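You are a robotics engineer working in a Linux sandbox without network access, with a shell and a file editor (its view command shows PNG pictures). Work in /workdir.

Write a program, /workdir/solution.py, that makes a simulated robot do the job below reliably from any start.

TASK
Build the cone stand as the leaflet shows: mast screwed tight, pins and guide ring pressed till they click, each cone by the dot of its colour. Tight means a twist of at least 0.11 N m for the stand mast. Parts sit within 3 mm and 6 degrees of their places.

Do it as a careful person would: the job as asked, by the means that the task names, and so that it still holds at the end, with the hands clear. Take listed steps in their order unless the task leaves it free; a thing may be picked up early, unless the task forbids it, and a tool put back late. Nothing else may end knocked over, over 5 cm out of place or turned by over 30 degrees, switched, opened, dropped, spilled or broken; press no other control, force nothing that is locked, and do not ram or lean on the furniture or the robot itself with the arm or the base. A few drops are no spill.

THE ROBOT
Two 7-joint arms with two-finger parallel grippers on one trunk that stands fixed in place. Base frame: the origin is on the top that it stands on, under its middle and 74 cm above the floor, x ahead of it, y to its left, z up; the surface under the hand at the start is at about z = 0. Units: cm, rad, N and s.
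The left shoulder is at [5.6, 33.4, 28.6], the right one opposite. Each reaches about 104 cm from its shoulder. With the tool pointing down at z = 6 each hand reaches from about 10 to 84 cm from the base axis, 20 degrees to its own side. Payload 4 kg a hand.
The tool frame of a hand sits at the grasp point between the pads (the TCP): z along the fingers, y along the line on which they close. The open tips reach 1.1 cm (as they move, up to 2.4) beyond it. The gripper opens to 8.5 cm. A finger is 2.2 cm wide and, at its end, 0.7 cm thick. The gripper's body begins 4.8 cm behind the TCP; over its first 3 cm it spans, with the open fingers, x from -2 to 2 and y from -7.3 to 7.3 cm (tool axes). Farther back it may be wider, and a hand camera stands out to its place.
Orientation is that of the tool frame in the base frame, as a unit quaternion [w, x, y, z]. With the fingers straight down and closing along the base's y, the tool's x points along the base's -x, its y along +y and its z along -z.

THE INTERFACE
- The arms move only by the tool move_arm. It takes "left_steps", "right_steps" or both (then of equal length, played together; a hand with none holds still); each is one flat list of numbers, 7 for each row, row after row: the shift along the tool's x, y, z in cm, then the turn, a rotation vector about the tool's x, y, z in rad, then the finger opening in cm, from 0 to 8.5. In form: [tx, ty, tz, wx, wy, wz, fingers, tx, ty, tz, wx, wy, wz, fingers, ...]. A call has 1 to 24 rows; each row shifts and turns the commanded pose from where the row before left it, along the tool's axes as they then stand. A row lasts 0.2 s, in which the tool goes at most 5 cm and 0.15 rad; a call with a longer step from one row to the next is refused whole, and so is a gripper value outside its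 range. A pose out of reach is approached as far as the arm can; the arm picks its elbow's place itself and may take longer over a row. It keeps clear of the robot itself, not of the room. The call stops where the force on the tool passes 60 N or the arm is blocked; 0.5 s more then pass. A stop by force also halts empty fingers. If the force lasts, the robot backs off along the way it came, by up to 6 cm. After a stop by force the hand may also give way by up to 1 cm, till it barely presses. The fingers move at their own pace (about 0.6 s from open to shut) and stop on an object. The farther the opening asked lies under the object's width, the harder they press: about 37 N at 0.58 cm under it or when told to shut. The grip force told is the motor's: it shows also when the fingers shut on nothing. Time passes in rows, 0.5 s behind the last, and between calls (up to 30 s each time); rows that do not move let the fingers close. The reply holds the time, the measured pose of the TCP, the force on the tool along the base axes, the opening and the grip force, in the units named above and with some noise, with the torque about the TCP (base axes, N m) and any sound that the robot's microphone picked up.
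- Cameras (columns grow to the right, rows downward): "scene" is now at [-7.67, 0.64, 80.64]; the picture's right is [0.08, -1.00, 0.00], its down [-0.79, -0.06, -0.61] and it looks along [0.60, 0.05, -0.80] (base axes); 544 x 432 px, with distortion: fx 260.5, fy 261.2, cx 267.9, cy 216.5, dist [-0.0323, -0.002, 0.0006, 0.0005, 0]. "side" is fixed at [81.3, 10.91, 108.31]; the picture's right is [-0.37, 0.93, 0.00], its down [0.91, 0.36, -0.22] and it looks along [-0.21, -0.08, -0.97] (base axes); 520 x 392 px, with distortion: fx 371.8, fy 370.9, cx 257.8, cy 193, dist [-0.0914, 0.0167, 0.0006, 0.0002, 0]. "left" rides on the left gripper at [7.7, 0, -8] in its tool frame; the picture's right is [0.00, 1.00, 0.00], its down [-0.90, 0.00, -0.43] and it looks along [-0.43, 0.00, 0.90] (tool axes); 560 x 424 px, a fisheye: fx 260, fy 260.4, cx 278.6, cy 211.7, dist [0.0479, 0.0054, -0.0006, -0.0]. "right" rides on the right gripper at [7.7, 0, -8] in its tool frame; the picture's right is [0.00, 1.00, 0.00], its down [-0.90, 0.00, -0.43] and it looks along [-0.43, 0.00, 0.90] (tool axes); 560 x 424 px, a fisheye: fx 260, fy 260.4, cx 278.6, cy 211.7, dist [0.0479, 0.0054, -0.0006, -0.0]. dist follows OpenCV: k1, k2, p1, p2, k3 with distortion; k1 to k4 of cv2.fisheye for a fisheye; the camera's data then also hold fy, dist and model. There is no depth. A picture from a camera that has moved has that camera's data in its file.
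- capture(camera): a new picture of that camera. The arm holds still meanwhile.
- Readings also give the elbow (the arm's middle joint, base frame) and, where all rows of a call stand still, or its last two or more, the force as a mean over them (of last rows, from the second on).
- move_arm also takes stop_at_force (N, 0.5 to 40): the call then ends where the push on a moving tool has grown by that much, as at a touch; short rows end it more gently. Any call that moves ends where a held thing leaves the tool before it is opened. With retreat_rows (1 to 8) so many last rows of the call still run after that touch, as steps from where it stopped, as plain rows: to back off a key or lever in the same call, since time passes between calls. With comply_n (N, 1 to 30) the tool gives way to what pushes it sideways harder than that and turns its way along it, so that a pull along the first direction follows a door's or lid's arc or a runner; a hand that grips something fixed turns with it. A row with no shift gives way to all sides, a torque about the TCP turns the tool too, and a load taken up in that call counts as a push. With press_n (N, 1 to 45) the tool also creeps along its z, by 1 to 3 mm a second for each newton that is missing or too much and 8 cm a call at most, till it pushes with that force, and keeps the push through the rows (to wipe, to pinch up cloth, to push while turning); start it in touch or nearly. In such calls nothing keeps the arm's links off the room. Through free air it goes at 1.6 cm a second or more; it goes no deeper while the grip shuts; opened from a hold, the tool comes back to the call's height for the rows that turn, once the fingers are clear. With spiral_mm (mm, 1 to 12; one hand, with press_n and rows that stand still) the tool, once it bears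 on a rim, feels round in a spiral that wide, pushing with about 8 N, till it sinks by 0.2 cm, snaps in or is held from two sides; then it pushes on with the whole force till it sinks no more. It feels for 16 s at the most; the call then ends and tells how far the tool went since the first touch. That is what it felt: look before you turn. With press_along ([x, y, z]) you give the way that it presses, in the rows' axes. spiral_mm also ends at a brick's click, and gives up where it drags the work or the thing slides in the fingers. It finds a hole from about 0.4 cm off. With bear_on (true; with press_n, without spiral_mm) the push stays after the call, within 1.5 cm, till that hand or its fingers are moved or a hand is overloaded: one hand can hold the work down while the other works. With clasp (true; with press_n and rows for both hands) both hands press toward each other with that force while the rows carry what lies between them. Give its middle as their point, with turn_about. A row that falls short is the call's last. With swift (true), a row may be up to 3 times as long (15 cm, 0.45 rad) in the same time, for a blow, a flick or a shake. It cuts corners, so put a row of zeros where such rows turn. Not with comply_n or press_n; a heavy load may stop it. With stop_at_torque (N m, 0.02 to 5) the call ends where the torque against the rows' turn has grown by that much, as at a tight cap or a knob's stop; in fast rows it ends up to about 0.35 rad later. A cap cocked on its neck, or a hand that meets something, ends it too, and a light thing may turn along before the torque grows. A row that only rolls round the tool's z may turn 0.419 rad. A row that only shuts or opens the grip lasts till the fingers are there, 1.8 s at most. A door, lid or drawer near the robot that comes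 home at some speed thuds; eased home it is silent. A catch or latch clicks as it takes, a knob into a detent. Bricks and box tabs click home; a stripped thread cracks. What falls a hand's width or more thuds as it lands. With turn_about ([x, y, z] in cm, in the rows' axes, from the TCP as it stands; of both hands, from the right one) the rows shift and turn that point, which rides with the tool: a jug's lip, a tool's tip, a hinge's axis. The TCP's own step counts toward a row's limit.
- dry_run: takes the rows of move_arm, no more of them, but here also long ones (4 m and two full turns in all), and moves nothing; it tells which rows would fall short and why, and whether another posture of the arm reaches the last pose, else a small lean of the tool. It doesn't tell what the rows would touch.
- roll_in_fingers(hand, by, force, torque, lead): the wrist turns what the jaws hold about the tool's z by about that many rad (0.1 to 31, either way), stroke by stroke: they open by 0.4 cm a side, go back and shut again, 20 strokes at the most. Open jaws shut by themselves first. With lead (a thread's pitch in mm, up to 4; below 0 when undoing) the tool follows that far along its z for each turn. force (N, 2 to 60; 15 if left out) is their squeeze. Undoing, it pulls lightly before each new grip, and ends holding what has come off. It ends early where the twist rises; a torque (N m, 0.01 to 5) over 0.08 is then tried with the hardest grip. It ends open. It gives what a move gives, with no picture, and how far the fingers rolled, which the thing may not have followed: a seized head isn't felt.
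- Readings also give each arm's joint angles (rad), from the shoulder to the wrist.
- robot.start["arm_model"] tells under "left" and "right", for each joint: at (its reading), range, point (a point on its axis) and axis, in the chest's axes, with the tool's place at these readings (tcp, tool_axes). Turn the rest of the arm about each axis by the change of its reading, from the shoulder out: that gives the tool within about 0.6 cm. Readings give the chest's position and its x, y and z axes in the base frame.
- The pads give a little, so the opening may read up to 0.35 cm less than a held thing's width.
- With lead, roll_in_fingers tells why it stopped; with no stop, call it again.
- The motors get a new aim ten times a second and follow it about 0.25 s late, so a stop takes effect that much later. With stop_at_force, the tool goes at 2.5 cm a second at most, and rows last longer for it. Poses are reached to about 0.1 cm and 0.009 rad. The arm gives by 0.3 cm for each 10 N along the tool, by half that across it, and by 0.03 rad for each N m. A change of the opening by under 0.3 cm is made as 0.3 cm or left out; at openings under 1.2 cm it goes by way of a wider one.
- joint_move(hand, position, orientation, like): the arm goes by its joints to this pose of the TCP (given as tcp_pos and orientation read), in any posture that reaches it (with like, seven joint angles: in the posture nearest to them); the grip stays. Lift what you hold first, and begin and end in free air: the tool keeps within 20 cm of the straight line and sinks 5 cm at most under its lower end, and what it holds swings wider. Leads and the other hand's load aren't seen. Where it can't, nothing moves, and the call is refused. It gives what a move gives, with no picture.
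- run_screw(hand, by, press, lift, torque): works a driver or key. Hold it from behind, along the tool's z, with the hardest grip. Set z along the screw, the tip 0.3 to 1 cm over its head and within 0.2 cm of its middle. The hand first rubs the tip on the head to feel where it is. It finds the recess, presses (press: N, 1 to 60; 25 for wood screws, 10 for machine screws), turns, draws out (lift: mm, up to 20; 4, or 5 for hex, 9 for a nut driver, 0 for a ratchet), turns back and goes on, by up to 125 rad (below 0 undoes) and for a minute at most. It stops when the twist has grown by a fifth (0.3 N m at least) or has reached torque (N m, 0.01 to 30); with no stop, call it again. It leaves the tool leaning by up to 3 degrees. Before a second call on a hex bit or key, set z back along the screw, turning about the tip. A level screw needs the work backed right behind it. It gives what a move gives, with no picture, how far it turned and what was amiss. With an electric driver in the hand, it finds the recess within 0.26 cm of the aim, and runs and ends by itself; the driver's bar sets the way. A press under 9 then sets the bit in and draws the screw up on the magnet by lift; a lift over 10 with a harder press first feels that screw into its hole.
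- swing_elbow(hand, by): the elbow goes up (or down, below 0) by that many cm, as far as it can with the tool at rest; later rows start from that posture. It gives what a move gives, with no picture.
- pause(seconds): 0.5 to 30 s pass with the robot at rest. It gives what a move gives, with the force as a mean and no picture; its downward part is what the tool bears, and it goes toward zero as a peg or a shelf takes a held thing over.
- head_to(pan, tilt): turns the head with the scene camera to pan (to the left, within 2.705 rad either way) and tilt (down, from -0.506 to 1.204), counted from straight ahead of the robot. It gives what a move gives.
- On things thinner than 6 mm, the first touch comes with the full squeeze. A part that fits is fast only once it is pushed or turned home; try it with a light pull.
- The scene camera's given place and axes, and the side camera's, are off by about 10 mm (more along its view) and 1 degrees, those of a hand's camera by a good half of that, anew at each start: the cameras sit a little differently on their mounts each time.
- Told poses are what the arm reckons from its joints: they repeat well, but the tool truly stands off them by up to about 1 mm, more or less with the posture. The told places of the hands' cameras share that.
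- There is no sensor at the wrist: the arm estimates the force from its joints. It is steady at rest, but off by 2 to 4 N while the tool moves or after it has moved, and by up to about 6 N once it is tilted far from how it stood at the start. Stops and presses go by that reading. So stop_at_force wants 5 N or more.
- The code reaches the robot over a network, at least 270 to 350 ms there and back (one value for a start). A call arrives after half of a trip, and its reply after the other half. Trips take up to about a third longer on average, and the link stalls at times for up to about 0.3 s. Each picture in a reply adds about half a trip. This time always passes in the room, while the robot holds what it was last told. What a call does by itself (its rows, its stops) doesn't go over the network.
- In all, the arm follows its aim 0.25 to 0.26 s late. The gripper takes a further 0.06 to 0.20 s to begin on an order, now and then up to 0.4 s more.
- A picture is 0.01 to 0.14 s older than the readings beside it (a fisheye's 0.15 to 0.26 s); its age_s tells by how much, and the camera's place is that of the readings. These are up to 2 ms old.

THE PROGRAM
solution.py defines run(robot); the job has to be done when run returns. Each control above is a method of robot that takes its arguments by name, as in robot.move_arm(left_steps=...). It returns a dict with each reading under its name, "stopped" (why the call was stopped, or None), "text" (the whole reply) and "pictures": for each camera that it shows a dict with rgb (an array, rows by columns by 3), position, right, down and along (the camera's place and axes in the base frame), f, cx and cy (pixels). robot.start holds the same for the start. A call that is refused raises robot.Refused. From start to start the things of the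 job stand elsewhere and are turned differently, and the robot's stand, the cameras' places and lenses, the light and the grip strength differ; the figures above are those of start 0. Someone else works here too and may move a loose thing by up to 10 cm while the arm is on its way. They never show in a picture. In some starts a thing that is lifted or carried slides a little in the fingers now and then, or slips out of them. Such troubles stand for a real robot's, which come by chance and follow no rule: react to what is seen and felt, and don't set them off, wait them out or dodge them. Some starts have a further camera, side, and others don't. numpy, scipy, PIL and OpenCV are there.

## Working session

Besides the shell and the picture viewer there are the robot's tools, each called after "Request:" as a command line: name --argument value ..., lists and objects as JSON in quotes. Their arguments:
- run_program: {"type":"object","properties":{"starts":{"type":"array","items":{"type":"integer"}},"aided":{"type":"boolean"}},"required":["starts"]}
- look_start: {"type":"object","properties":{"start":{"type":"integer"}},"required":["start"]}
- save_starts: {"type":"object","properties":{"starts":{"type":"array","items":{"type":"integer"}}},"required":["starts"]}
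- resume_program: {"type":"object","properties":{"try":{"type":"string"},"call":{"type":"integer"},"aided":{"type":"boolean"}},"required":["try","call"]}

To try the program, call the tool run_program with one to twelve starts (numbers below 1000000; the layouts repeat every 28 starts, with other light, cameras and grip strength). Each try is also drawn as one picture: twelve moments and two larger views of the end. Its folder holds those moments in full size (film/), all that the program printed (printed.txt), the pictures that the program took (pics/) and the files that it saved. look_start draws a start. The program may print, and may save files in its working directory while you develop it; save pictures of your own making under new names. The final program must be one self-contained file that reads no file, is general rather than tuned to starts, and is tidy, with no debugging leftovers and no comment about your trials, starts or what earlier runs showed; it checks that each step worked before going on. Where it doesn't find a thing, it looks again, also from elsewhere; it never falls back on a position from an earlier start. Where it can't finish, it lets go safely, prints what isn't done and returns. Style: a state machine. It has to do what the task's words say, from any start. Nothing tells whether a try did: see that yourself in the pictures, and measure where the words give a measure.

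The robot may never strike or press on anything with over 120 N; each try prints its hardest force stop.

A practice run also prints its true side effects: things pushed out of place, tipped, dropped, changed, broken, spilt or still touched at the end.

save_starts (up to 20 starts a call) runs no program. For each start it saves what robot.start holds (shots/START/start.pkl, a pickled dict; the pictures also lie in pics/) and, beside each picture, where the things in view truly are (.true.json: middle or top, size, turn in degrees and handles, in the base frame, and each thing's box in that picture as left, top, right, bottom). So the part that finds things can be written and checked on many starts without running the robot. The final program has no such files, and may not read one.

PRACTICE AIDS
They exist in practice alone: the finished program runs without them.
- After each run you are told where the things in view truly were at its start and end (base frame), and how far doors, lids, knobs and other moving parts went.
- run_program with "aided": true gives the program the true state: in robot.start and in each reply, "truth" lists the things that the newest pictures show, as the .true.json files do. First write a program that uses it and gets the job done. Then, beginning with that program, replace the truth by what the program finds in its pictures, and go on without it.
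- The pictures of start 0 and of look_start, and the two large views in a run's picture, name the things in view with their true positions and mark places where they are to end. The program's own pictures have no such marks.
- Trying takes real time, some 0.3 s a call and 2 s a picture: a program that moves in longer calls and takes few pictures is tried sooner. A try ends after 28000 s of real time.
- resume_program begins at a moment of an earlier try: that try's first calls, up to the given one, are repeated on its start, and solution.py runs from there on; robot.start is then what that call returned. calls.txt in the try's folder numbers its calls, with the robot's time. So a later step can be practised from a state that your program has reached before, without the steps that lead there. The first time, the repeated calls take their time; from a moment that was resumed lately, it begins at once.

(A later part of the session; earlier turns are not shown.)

View /workdir/v.png

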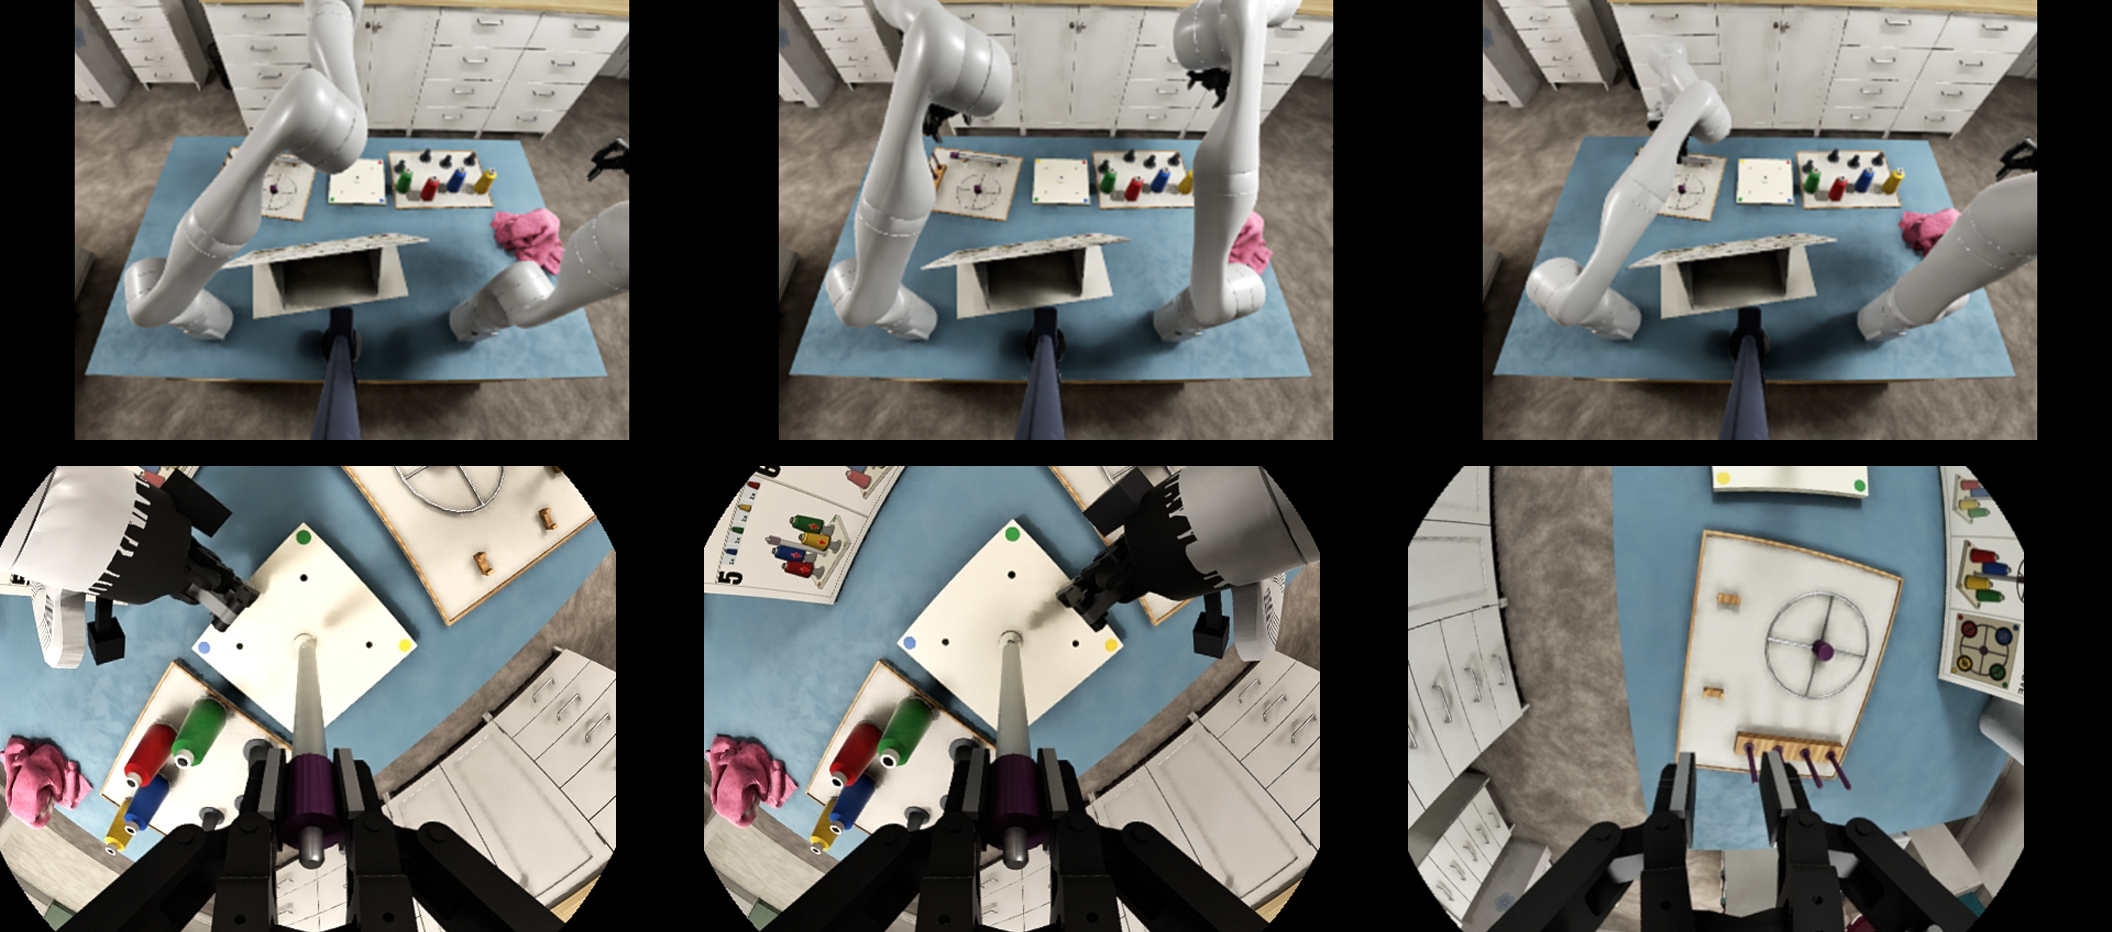

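```bash
cd /workdir; ls; cat build.sh; wc -l src/*.py; cat src/a_geometry.py
```

```text
build.sh
corr0_left.npy
corr0_right.npy
crop.py
dev.py
dev_tail.py
explib.sh
lib0.py
m_scene.png
mock.py
mont.py
mounts0.pkl
pics
prof.out
prof.py
runs
shots
sol.py
solution.py
src
start0
t1.py
t10.py
t11.py
t12.py
t13.py
t2.py
t3.py
t4.py
t5.py
t6.py
t7.py
t8.py
t9.py
truthlist.py
tu.py
v.png
v2.png
v3.png
vis0.py
cd /workdir; cat src/[a-z]_*.py > sol.py; cat sol.py dev_tail.py > dev.py
  280 src/a_geometry.py
  343 src/b_vision.py
  154 src/c_search.py
  240 src/d_planning.py
  150 src/e_hand.py
  532 src/f_job.py
 1699 total
"""Builds the cone stand in the leaflet's order: mast, pins, holders, cones, guide ring.

Lengths are in cm, angles in rad, forces in N. Every part is a solid of revolution whose
own frame has its origin in the middle of its lower end and z along its axis.
"""
import itertools

import cv2
import numpy as np
from scipy.ndimage import gaussian_filter1d
from scipy.optimize import least_squares
from scipy.spatial import ConvexHull
from scipy.spatial.distance import cdist
from scipy.spatial.transform import Rotation

# ---------------------------------------------------------------------------- geometry

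X, Y, Z = np.eye(3)
DOWN = np.diag([-1.0, 1.0, -1.0])


def vec(*values):
    return np.array(values, float)


def norm(v):
    return np.linalg.norm(v, axis=-1)


def unit(v):
    return v / (norm(v)[..., None] + 1e-12)


def wrap(angle, period=2 * np.pi):
    return (angle + period / 2) % period - period / 2


def turn(rotvec):
    return Rotation.from_rotvec(rotvec).as_matrix()


def heading(angle):
    """Level unit vectors at these angles."""
    angle = np.asarray(angle, float)
    return np.stack([np.cos(angle), np.sin(angle), 0 * angle], -1)


def bearing(v):
    return np.arctan2(v[..., 1], v[..., 0])


def swing(a, b):
    """Rotation vector of the shortest turn from direction a to direction b."""
    axis = np.cross(a, b)
    return unit(axis) * np.arctan2(norm(axis), np.sum(a * b, -1))[..., None]


def ramp(x, zero, one):
    return np.clip((x - zero) / (one - zero), 0, 1)


def angles(count):
    return np.arange(count) * 2 * np.pi / count


class Pose:
    def __init__(self, p=(0, 0, 0), R=np.eye(3)):
        self.p, self.R = np.array(p, float), R

    def __matmul__(self, other):
        return Pose(self.apply(other.p), self.R @ other.R)

    def inverse(self):
        return Pose(-self.R.T @ self.p, self.R.T)

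    def apply(self, points):
        return points @ self.R.T + self.p

    def local(self, points):
        return (points - self.p) @ self.R

    def shifted(self, shift):
        return Pose(self.p + shift, self.R)

    def turned(self, rotvec, about):
        R = turn(rotvec)
        return Pose(about + R @ (self.p - about), R @ self.R)

    def at(self, height):
        """The point on the z axis at this height."""
        return self.p + height * self.axis

    @property
    def axis(self):
        return self.R[:, 2]

    @property
    def tilt(self):
        return np.arccos(np.clip(self.R[2, 2], -1, 1))

    @property
    def yaw(self):
        return bearing(self.R[:, 0])


# ---------------------------------------------------------------------------- the kit

class Solid:
    """One evenly coloured piece of a part, given by its (height, radius) profile."""

    def __init__(self, look, *profile):
        self.look = look
        self.h, self.r = np.array(profile, float).T
        self.middle = (self.h[0] + self.h[-1]) / 2
        heights = np.linspace(self.h[0], self.h[-1], 9)[1:-1]
        ring = self.radius(heights)[:, None, None] * heading(angles(5))
        self.inside = (0.65 * ring + heights[:, None, None] * Z).reshape(-1, 3)
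        self.around = (ring + 0.9 * unit(ring) + heights[:, None, None] * Z).reshape(-1, 3)

    def radius(self, h):
        return np.interp(h, self.h, self.r, left=-1.0, right=-1.0)

    def crossed(self, eye, points, beyond=False, skin=0.02):
        """Whether the sight lines to these points (and on beyond them) pass through it."""
        ray = unit(points - eye)
        flat = np.maximum(ray[:, 0] ** 2 + ray[:, 1] ** 2, 1e-9)
        nearest = -(ray[:, :2] @ eye[:2]) / flat
        miss = eye[:2] @ eye[:2] - flat * nearest ** 2
        half = np.sqrt(np.maximum(self.r.max() ** 2 - miss, 0) / flat)
        rise = np.where(abs(ray[:, 2]) < 1e-6, 1e-6, ray[:, 2])
        ends = np.sort((self.h[[0, -1]] + [skin, -skin] - eye[2]) / rise[:, None], 1)
        first = np.maximum(np.maximum(nearest - half, ends[:, 0]), 0)
        last = np.minimum(nearest + half, ends[:, 1])
        if not beyond:
            last = np.minimum(last, norm(points - eye) - 0.1)
        steps = first[:, None] + (last - first)[:, None] * np.linspace(0, 1, 40)
        q = eye + steps[..., None] * ray[:, None]
        return (last > first) & (norm(q[..., :2]) < self.radius(q[..., 2]) - skin).any(1)

    def outline(self, eye, spacing):
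        """Points of the silhouette seen from eye, with its tangents and outward directions."""
        rows = []
        for h, r in zip(self.h, self.r):
            out = heading(angles(int(np.clip(2 * np.pi * r / spacing, 12, 64))))
            rows.append((r * out + h * Z, np.cross(Z, out), out))
        for h0, h1, r0, r1 in zip(self.h, self.h[1:], self.r, self.r[1:]):
            slope = (r1 - r0) / (h1 - h0)
            cosine = (r0 + slope * (eye[2] - h0)) / (norm(eye[:2]) + 1e-9)
            if h1 - h0 > 0.25 and abs(cosine) < 1:
                h = np.linspace(h0, h1, int(np.clip((h1 - h0) / spacing, 1, 30)) + 2)[1:-1, None]
                for side in (-1, 1):
                    out = heading(bearing(eye) + side * np.arccos(cosine)) + 0 * h
                    rows.append(((r0 + slope * (h - h0)) * out + h * Z, Z + slope * out, out))
        points, tangents, outward = (np.vstack(column) for column in zip(*rows))
        keep = ~self.crossed(eye, points, beyond=True, skin=0.015)
        return points[keep], tangents[keep], outward[keep]


class Kind:
    """A sort of part: its pieces (the first is the one searched for) and how it is held."""

    def __init__(self, name, solids, grip_height, opening, lying):
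        self.name, self.solids = name, solids
        self.grip_height = grip_height      # where the middle of the pads goes
        self.grip_width = self.width(grip_height)
        self.opening = opening              # of the fingers on their way to it
        self.lying = lying                  # on its side: height of the origin, rise of the axis
        self.length = max(solid.h[-1] for solid in solids)
        self.rims = vec(*[(0, side * self.radius(h), h) for h in np.linspace(0.02, 0.98, 12) * self.length
                          for side in (-1, 1)])
        self.balls = np.array([ball for h in np.arange(0.28, self.length, 0.7) for ball in self.balls_at(h)])

    def radius(self, h):
        return np.max([solid.radius(h) for solid in self.solids], 0)

    def width(self, height):
        """What the fingers close to with the middle of the pads at this height."""
        return 2 * self.radius(height + np.linspace(-1.5, 1.5, 7)).max()

    def balls_at(self, h):
        """Balls (x, y, z, radius) that fill the part at this height."""
        radius = max(self.radius(h), self.radius(h + 0.4))
        size = min(radius, max(0.7, min(h, self.length - h) + 0.4))
        if size > radius - 0.45:
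            return [(0, 0, min(h, self.length + 0.3 - radius), radius)]
        return [(*((radius - size) * out + h * Z), size) for out in heading(angles(8))]


def cone_kind(colour):
    thread = Solid(colour, (0.3, 2.33), (8.45, 1.74), (9.0, 1.05))
    core = Solid("core", (9.0, 1.0), (10.0, 0.95))
    foot = Solid("core", (0.0, 2.42), (0.3, 2.42))
    return Kind(colour + " cone", [thread, core, foot], 8.3, 6.2, (2.42, -0.07))


COLOURS = ("red", "yellow", "green", "blue")
MAST = Kind("mast", [Solid("purple", (16.9, 1.1), (19.9, 1.1)),
                     Solid("steel", (0.0, 0.8), (16.9, 0.8)),
                     Solid("core", (19.9, 0.4), (21.2, 0.4))], 18.2, 4.6, (0.8, 0.018))
PIN = Kind("pin", [Solid("purple", (0.0, 0.22), (0.12, 0.33), (1.2, 0.33), (1.201, 0.8), (1.5, 0.8),
                         (1.501, 0.4), (8.5, 0.4), (8.8, 0.22))], 7.2, 2.6, (0.87, -0.056))
HOLDER = Kind("holder", [Solid("dark", (0.3, 1.32), (4.05, 0.95), (4.2, 0.82)),
                         Solid("steel", (0.0, 2.2), (0.3, 2.2))], 3.7, 4.4, (2.1, -0.32))
RING = Kind("guide ring", [Solid("purple", (0.0, 1.08), (2.5, 1.08), (2.7, 0.92))], 2.55, 4.4, None)
CONES = {colour: cone_kind(colour) for colour in COLOURS}
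KIT = {MAST: 1, PIN: 4, HOLDER: 4, **{cone: 1 for cone in CONES.values()}, RING: 1}

RING_RADIUS, WIRE_RADIUS = 7.05, 0.2
HOOP, SPOKES = heading(angles(48)), np.repeat(heading(angles(4)), 8, 0)
WIRES = WIRE_RADIUS * Z + np.vstack([RING_RADIUS * HOOP, SPOKES * np.tile(np.linspace(2, 6.3, 8), 4)[:, None]])
RING.rims = WIRES[1::2]
RING.balls = np.vstack([RING.balls, np.c_[RING.rims, np.full(len(RING.rims), 0.4)]])

BASE_HALF, BASE_TOP = 9.0, 1.8
CORNERS = vec([1, 1, 0], [-1, 1, 0], [-1, -1, 0], [1, -1, 0])
HOLES, HOLE_RADIUS = 5.0 * CORNERS + BASE_TOP * Z, 0.38
DOTS, DOT_RADIUS = 7.9 * CORNERS + BASE_TOP * Z, 0.74
STUD = Solid("steel", (BASE_TOP, 1.2), (2.3, 1.2), (2.301, 0.4), (3.4, 0.4))
TRAY_FLOOR, PIN_IN_RACK, CRADLE_AXIS = 0.45, 0.8, 2.1

# The leaflet's stand is a wedge; its sheet leans back from the front edge.
LEAFLET = vec(*[(x, y, z) for x in (-21, 21) for y, z in ((-9.65, 0), (5.2, 26.5), (9.65, 0))])


class Part:
    def __init__(self, kind, pose):
        self.kind, self.pose = kind, pose
        self.slot = None                    # set once it is built in

    @property
    def centre(self):
        return self.pose.at(self.kind.length / 2)

    @property
    def balls(self):
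        return np.c_[self.pose.apply(self.kind.balls[:, :3]), self.kind.balls[:, 3]]

    @property
    def upright(self):
        return self.pose.tilt < 0.5


# ---------------------------------------------------------------------------- the gripper

CAMERA_MOUNT = Pose((7.687, 0.0, -7.995), np.array([[0.0, -0.9026, -0.4305],
                                                    [1.0, 0.0, 0.0],
                                                    [0.0, -0.4305, 0.9026]]))
PAD_LENGTH = 3.75


def tip_reach(opening):
    """How far the fingertips stand beyond the TCP."""
    return 1.05 + 5.5 * (np.sqrt(1 - ((opening / 2 - 0.49) / 5.7) ** 2) - 0.751)


def gripper_hulls(opening):
    """Convex pieces of the gripper that its own camera sees, as corners in the tool frame."""
    y, tip = opening / 2, tip_reach(opening)
    sections = [(1.2, [(y - 0.05, tip + 0.1), (y + 0.8, tip + 0.1), (y + 1.55, tip - 0.6),
                       (y + 1.55, tip - 4.2), (y - 0.05, tip - 4.2)]),
                (1.45, [(y + 0.6, tip - 3.5), (y + 3.0, tip - 3.7), (7.2, -6.0), (6.4, -8.8),
                        (y + 1.0, tip - 5.0)]),
                (2.05, [(y + 0.05, tip - 4.0), (y + 1.6, tip - 4.0), (2.2, -7.5), (0.5, -7.0)]),
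                (2.05, [(0.0, -4.6), (2.2, -4.5), (4.4, -8.0), (0.0, -8.0)])]
    return [vec(*[(x, side * a, b) for a, b in section for x in (-half, half)])
            for half, section in sections for side in (-1, 1)]


def gripper_balls(opening):
    """Balls (x, y, z, radius) that fill the gripper, its camera and the wrist, in the tool frame."""
    y, tip, outer = opening / 2, tip_reach(opening), 4.9 + 0.1 * opening
    side = [(x, y + 0.42, tip - 0.48, 0.48) for x in (-0.68, 0, 0.68)]
    side += [(x, y + 0.72, tip - back, 0.78) for x in (-0.4, 0.4) for back in (1.4, 2.4, 3.4)]
    side += [(0, y + 1.7, tip - 4.9, 1.6), (0, (y + 1.7 + outer) / 2, tip / 2 - 5.5, 1.7),
             (0, outer, -6.2, 1.7), (0, 4.2, -8.2, 2.0), (0, 2.0, -7.6, 2.3),
             (6.5, 3.0, -15.3, 1.9), (4.0, 3.2, -15.3, 1.8)]
    middle = [(0, 0, -6.9, 2.2), (-3.9, 0, -9, 2.0), (-3.9, 0, -11, 2.0), (8.3, 0, -9.7, 2.1),
              (5.5, 0, -11, 1.8), (6.5, 0, -15.3, 1.9), (0, 0, -27, 5.3), (0, 0, -31, 6.0)]
    middle += [(0, 0, -back, 3.95) for back in (11.5, 14, 17, 20, 23)]
    return np.vstack([side, np.array(side) * [1, -1, 1, 1], middle])
```

```bash
cd /workdir; cat src/b_vision.py
```

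```text
# ---------------------------------------------------------------------------- pictures

class View:
    """A picture with its camera. A hand camera's view also knows the tool's pose."""

    def __init__(self, picture, hand=None, tool=None, opening=None):
        self.rgb = picture["rgb"].astype(np.float32)
        self.focal = vec(picture["f"], picture.get("fy", picture["f"]))
        self.centre = vec(picture["cx"], picture["cy"])
        self.dist = np.r_[picture.get("dist", []), np.zeros(5)]
        self.fisheye = picture.get("model") == "fisheye"
        self.camera = told_camera(picture)
        self.hand, self.tool, self.opening = hand, tool, opening
        self.looks = {}
        self.usable = np.ones(self.rgb.shape[:2], np.uint8)
        if hand is not None:
            self.remount(hand.mount)

    def remount(self, mount):
        """Places the camera by this pose on the tool and masks the gripper out."""
        self.camera = self.tool @ mount
        self.usable[:] = 0
        cv2.circle(self.usable, tuple(int(c) for c in self.centre), int(1.1 * self.focal[0]), 1, -1)
        for corners in gripper_hulls(self.opening):
            hull = cv2.convexHull(self.project(self.tool.apply(corners)).astype(np.int32))
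            cv2.fillConvexPoly(self.usable, hull, 0)
        self.usable = cv2.erode(self.usable, np.ones((3, 3), np.uint8))

    def project(self, points, camera=None):
        q = (camera or self.camera).local(points)
        k, r = self.dist, norm(q[..., :2]) + 1e-12
        if self.fisheye:
            t = np.arctan2(r, q[..., 2])
            s = t * t
            m = q[..., :2] * (t * (1 + s * (k[0] + s * (k[1] + s * (k[2] + s * k[3])))) / r)[..., None]
        else:
            depth = np.maximum(q[..., 2], r / 1.8)
            x, y = q[..., 0] / depth, q[..., 1] / depth
            s = x * x + y * y
            gain = 1 + s * (k[0] + s * (k[1] + s * k[4]))
            m = np.stack([x * gain + 2 * k[2] * x * y + k[3] * (s + 2 * x * x),
                          y * gain + k[2] * (s + 2 * y * y) + 2 * k[3] * x * y], -1)
        return m * self.focal + self.centre

    def rays(self, pixels):
        m, k = (pixels - self.centre) / self.focal, self.dist
        t = d = norm(m)
        for _ in range(8):
            t = d / (1 + t * t * (k[0] + t * t * k[1]))
        t = t if self.fisheye else np.arctan(t)
        return np.c_[unit(m) * np.sin(t)[:, None], np.cos(t)] @ self.camera.R.T

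    def pixel_size(self, point):
        return norm(point - self.camera.p) / self.focal[0]

    @staticmethod
    def read(image, pixels, method=cv2.INTER_LINEAR):
        """The image's values at any array of pixel positions; zero outside it."""
        flat = pixels.reshape(-1, 2).astype(np.float32)
        padded = np.vstack([flat, np.zeros((1024 - len(flat) % 1024, 2), np.float32)])
        values = cv2.remap(image, padded.reshape(-1, 1024, 2), None, method)
        return values.reshape(-1, *image.shape[2:])[:len(flat)].reshape(
            pixels.shape[:-1] + image.shape[2:])

    def shows(self, pixels):
        return self.read(self.usable, pixels, cv2.INTER_NEAREST) > 0

    def look(self, name):
        """For each pixel, from 0 to 1, how much it looks like this material."""
        if not self.looks:
            self.looks = material_maps(self.rgb)
        return self.looks[name]


def told_camera(picture):
    u, _, v = np.linalg.svd(np.array([picture["right"], picture["down"], picture["along"]]).T)
    return Pose(picture["position"], u @ v)


def material_maps(rgb):
    smooth = cv2.GaussianBlur(rgb, (0, 0), 0.7)
    log = np.log(smooth + 8)
    red, blue = log[..., 0] - log[..., 1], log[..., 2] - log[..., 1]
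    value = smooth.max(-1) / np.percentile(smooth.max(-1), 90)
    chroma = np.maximum(np.maximum(red, blue), 0) - np.minimum(np.minimum(red, blue), 0)
    slope = np.sqrt(sum(np.sum(np.gradient(smooth, axis=axis) ** 2, -1) for axis in (0, 1)))
    maps = {
        "edge": cv2.GaussianBlur(slope / (slope + 20), (0, 0), 1.2),
        "purple": ramp(np.minimum(red, blue), 0.07, 0.22) * ramp(blue - 0.45 * red, -0.05, 0.03)
        * ramp(red - blue, -0.22, -0.08),
        "red": ramp(red, 0.2, 0.5) * ramp(0.22 * red - blue, -0.04, 0.04)
        * ramp(0.7 * red + blue, -0.05, 0.1),
        "yellow": ramp(-blue, 0.3, 0.55) * ramp(-0.4 * blue - red, -0.03, 0.08) * ramp(red, -0.2, -0.05),
        "green": ramp(-np.maximum(red, blue), 0.1, 0.28),
        "blue": ramp(blue, 0.18, 0.33) * ramp(-red, -0.08, 0.05) * ramp(blue + 0.6 * red, -0.05, 0.06),
        "dark": ramp(value, 0.72, 0.45) * ramp(chroma * np.sqrt(np.minimum(value, 0.3) / 0.3), 0.3, 0.18),
        "steel": ramp(chroma, 0.32, 0.18),
        "table": ramp(blue - red, 0.1, 0.2) * ramp(-red, 0.04, 0.1) * ramp(blue, -0.12, -0.04),
        "white": ramp(value, 0.5, 0.75) * ramp(chroma, 0.3, 0.18),
    }
    return {name: image.astype(np.float32) for name, image in maps.items()}


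def hidden(eye, points, parts, skip=None):
    """Whether any of these parts stands between the eye and the points."""
    covered = np.zeros(len(points), bool)
    if not len(points):
        return covered
    rays = unit(points - eye)
    for part in parts:
        if norm(np.cross(rays, part.centre - eye)).min() < part.kind.length / 2 + 2.5:
            for solid in part.kind.solids:
                if solid is not skip:
                    covered |= solid.crossed(part.pose.local(eye), part.pose.local(points),
                                             skin=0.02 if skip else -0.08)
    return covered


def peak(scores, offsets):
    """Place and height of each row's maximum, between the samples."""
    i = np.arange(len(scores))
    k = scores[:, 1:-1].argmax(1) + 1
    a, b, c = scores[i, k - 1], scores[i, k], scores[i, k + 1]
    shift = np.clip((a - c) / np.minimum(2 * (a - 2 * b + c), -1e-9), -1, 1)
    return offsets[k] + shift * (offsets[1] - offsets[0]), b


# ---------------------------------------------------------------------------- finding the base

def find_base(view):
    """The likeliest pose of the base in one picture (up to quarter turns) and its score."""
    cell = 0.25
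    xs, ys = np.arange(0, 100, cell), np.arange(-65, 65, cell)
    grid = np.stack(np.broadcast_arrays(xs[:, None], ys, BASE_TOP), -1)
    pixels = view.project(grid)
    shown = view.shows(pixels)
    plate = view.read(view.rgb.min(-1), pixels)
    closed = cv2.morphologyEx(plate, cv2.MORPH_CLOSE, np.ones((9, 9), np.uint8))
    spots = ramp(1 - plate / (closed + 1), 0.08, 0.35) * shown
    spots = cv2.GaussianBlur(cv2.dilate(spots, np.ones((3, 3), np.uint8)), (0, 0), 1.2)
    plain = view.read(view.look("white"), pixels) * shown - spots
    between = np.vstack([r * heading(angles(4)) for r in (3.5, 5.5, 7.5)] + [3.0 * CORNERS])

    def total(image, offsets):
        return sum(np.roll(image, tuple(-np.rint(o[:2] / cell).astype(int)), (0, 1))
                   for o in offsets) / len(offsets)

    best = (-1.0, None)
    for yaw in np.arange(0, np.pi / 2, 0.045):
        R = turn(yaw * Z)
        score = total(spots, np.vstack([HOLES, DOTS]) @ R.T) * np.maximum(total(plain, between @ R.T), 0)
        i, j = np.unravel_index(score.argmax(), score.shape)
        if score[i, j] > best[0]:
            best = (score[i, j], Pose((xs[i], ys[j], 0), R))
    return best[1], best[0]


def base_marks(view, base, parts, slack):
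    """The holes and dots that the view shows: their places on the base, and their pixels."""
    out = heading(angles(32))
    design = np.c_[out[:, :2], np.ones(32)]
    marks, pixels = [], []
    for mark, radius in [(m, HOLE_RADIUS) for m in HOLES] + [(m, DOT_RADIUS) for m in DOTS]:
        centre = base.apply(mark)
        rim = centre + (radius + 0.15) * out
        free = view.shows(view.project(rim)) & ~hidden(view.camera.p, rim, parts)
        if free.mean() < 0.7:
            continue
        tolerance = max(0.03, 0.4 * view.pixel_size(centre))
        for window in (slack, 0.3, 0.22):
            radii = np.linspace(max(radius - window, 0.02), radius + window, 41)
            values = view.read(view.rgb, view.project(centre + out[:, None] * radii[:, None])).min(-1)
            sigma = 0.6 * view.pixel_size(centre) / (radii[1] - radii[0])
            edge, _ = peak(gaussian_filter1d(values, sigma, order=1, mode="nearest"), radii)
            weight = free.astype(float)
            for _ in range(6):
                circle = np.linalg.lstsq(design * weight[:, None], edge * weight, rcond=None)[0]
                error = edge - design @ circle
                weight = free / np.sqrt(1 + (error / tolerance) ** 4)
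            centre = centre + vec(circle[0], circle[1], 0)
        contrast = np.median(values[free, -1] - values[free, 0])
        if (np.mean(free & (abs(error) < 1.5 * tolerance)) > 0.62 and contrast > 12
                and abs(circle[2] - radius) < 0.06 + tolerance):
            marks.append(mark)
            pixels.append(view.project(centre))
    return np.array(marks).reshape(-1, 3), np.array(pixels).reshape(-1, 2)


def level_pose(x):
    return Pose((x[0], x[1], 0), turn(x[2] * Z))


def fit_base(view, base, parts, slack=0.5):
    """Refines the base's pose from one view; returns it and the number of marks that agree."""
    agree = 0
    for window in (slack, 0.3):
        marks, pixels = base_marks(view, base, parts, window)
        if len(marks) < 2:
            return base, 0
        fit = least_squares(lambda x: (view.project(level_pose(x).apply(marks)) - pixels).ravel(),
                            [*base.p[:2], base.yaw], loss="soft_l1", f_scale=0.3)
        base, agree = level_pose(fit.x), int(np.sum(norm(fit.fun.reshape(-1, 2)) < 1.2))
    return base, agree


def fit_mount(views, sightings, base):
    """Solves for the camera's place on the tool and the base's pose; also gives each view's error."""
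    def mount(x):
        return CAMERA_MOUNT @ Pose(x[3:6], turn(x[6:9]))

    def errors(x):
        return [view.project(level_pose(x).apply(marks), view.tool @ mount(x)) - pixels
                for view, (marks, pixels) in zip(views, sightings)]

    def residuals(x):
        return np.r_[np.vstack(errors(x)).ravel(), 0.3 * x[3:6] / 0.4, 0.3 * x[6:9] / 0.015]

    x = least_squares(residuals, np.r_[base.p[:2], base.yaw, np.zeros(6)],
                      loss="soft_l1", f_scale=0.4, x_scale=[1, 1, 0.1, 1, 1, 1, 0.05, 0.05, 0.05]).x
    return mount(x), level_pose(x), [np.median(norm(e)) for e in errors(x)]


def dot_colours(views, base):
    """The colour of the dot at each corner, as the best one-to-one match over the views."""
    hues = dict(zip(COLOURS, heading(np.radians([0, 55, 125, 220]))))
    tints = np.zeros((4, 3))
    for view in views:
        pixels = view.project(base.apply(DOTS[:, None] + 0.3 * CORNERS))
        colour = view.read(view.rgb, pixels).mean(1) * view.shows(pixels).all(1)[:, None]
        tints += colour @ heading(angles(3))
    return max(itertools.permutations(COLOURS),
               key=lambda order: sum(unit(tint) @ hues[c] for tint, c in zip(tints, order)))


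# ---------------------------------------------------------------------------- finding parts

def image_normals(view, points, tangents):
    pixels = view.project(points)
    along = unit(view.project(points + 0.02 * tangents) - pixels)
    return pixels, np.stack([along[:, 1], -along[:, 0]], -1)


def edge_strength(view, pixels, normals, offsets):
    """Relative colour gradient along each normal, and the pixels that it was read at."""
    line = pixels[:, None] + normals[:, None] * offsets[..., None]
    colours = view.read(view.rgb, line)
    slope = norm(gaussian_filter1d(colours, 1.3, axis=1, order=1, mode="nearest"))
    return slope, line


def solid_edges(view, part, solid, others, window):
    """Silhouette points of a piece with the offset (px) and weight of the nearest fitting edge."""
    eye, pose = view.camera.p, part.pose
    points, tangents, outward = solid.outline(pose.local(eye), 3 * view.pixel_size(pose.at(solid.middle)))
    points, tangents, outward = pose.apply(points), tangents @ pose.R.T, outward @ pose.R.T
    pixels, normals = image_normals(view, points, tangents)
    normals *= np.sign(np.sum((view.project(points + 0.02 * outward) - pixels) * normals, -1))[:, None]
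    keep = view.shows(pixels) & view.shows(pixels + 2.5 * normals) & view.shows(pixels - 2.5 * normals)
    keep[keep] = ~(hidden(eye, points[keep], others) | hidden(eye, points[keep], [part], solid))
    points, pixels, normals = points[keep], pixels[keep], normals[keep]
    offsets = np.arange(-window - 3, window + 3.1, 0.5)
    slope, line = edge_strength(view, pixels, normals, offsets)
    match = view.read(view.look(solid.look), line)
    inner, outer = np.roll(match, 4, 1), np.roll(match, -4, 1)
    fitting = inner if solid.look == "steel" else inner * ramp(inner - outer, -0.35, 0.4)
    if solid.look == "dark":
        grey = view.read(view.rgb, line).max(-1)
        fitting = inner * ramp(np.roll(grey, -4, 1) / (np.roll(grey, 4, 1) + 5), 1.0, 1.3)
    prior = np.exp(-0.5 * (offsets / (0.7 * window)) ** 2) * (abs(offsets) <= window)
    scores = slope / (slope + 25) * fitting * prior * view.shows(line)
    rough, strength = peak(scores, offsets)
    exact, _ = peak(slope * (abs(offsets - rough[:, None]) < 1.3), offsets)
    return points, normals, exact, ramp(strength, 0.04, 0.16)


def wire_edges(view, part, others, window):
    """The same for the middle lines of the guide ring's hoop and spokes."""
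    points = part.pose.apply(WIRES)
    pixels, normals = image_normals(view, points, np.vstack([np.cross(Z, HOOP), SPOKES]) @ part.pose.R.T)
    keep = view.shows(pixels + 4 * normals) & view.shows(pixels - 4 * normals)
    keep[keep] = ~hidden(view.camera.p, points[keep], others + [part])
    points, pixels, normals = points[keep], pixels[keep], normals[keep]
    offsets = np.arange(-window - 2, window + 2.1, 0.5)
    half = (WIRE_RADIUS / view.pixel_size(points))[:, None]
    sides = [edge_strength(view, pixels, normals, offsets + side * half)[0] for side in (-1, 1)]
    slope = np.sqrt(sides[0] * sides[1])
    place, strength = peak(slope / (slope + 25) * np.exp(-0.5 * (offsets / window) ** 2), offsets)
    return points, normals, place, 0.5 * ramp(strength, 0.04, 0.16)


def part_edges(view, part, others, window):
    """Measured edges of a part, piece by piece; the last entry tells true edges from lines."""
    found = [(*solid_edges(view, part, solid, others, window), 1.0)
             for solid in part.kind.solids if solid.look != "core"]
    if part.kind is RING:
        found.append((*wire_edges(view, part, others, window), 0.0))
    return found


def fit_part(views, kind, pose, others, spread, frame=np.eye(3), windows=(7, 4, 2.5, 2)):
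    """Moves a part's outline onto the edges in the views.

    spread gives the expected shift along and turn about the axes of frame. Returns the
    part and the share of its visible outline that lies on an edge.
    """
    part, start = Part(kind, pose), pose
    pivot = pose.at(kind.grip_height)
    stiffness = np.diag(0.5 / np.r_[spread, 0.25]) ** 2
    x = np.zeros(7)
    for window in windows:
        rows, offsets, weights = [], [], []
        for view in views:
            for points, normals, offset, weight, swell in part_edges(view, part, others, window):
                pixels, arm = view.project(points), points - pivot - frame @ x[:3]
                moves = [axis + 0 * arm for axis in frame.T] + [np.cross(axis, arm) for axis in frame.T]
                rates = [np.sum((view.project(points + 1e-3 * m) - pixels) * normals, -1) * 1e3 for m in moves]
                rows.append(np.c_[np.array(rates).T, np.full(len(points), swell)])
                offsets.append(offset - swell * x[6])
                weights.append(weight)
        rows, offsets, weights = np.vstack(rows), np.concatenate(offsets), np.concatenate(weights)
        if len(offsets) < 8:
            return part, 0.0
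        step = np.zeros(7)
        for scale in np.geomspace(window, max(0.5, window / 5), 6):
            w = 0.3 * weights / (1 + ((offsets - rows @ step) / scale) ** 2) ** 2
            step = np.linalg.solve(rows.T @ (w[:, None] * rows) + stiffness,
                                   rows.T @ (w * offsets) - stiffness @ x)
        x += step
        part = Part(kind, start.turned(frame @ x[3:6], pivot).shifted(frame @ x[:3]))
    return part, float(np.mean((weights > 0.2) & (abs(offsets - rows @ step) < 1.1)))


def filling(view, part, others):
    """How much of a part's main piece is in sight, and how much of that has its colour."""
    solid = part.kind.solids[0]
    points = part.pose.apply(solid.inside)
    pixels = view.project(points)
    seen = view.shows(pixels) & ~hidden(view.camera.p, points, others)
    share = seen.mean()
    seen &= ~hidden(view.camera.p, points, [part], solid)
    return share, float(view.read(view.look(solid.look), pixels)[seen].mean()) if seen.any() else 0.0
```

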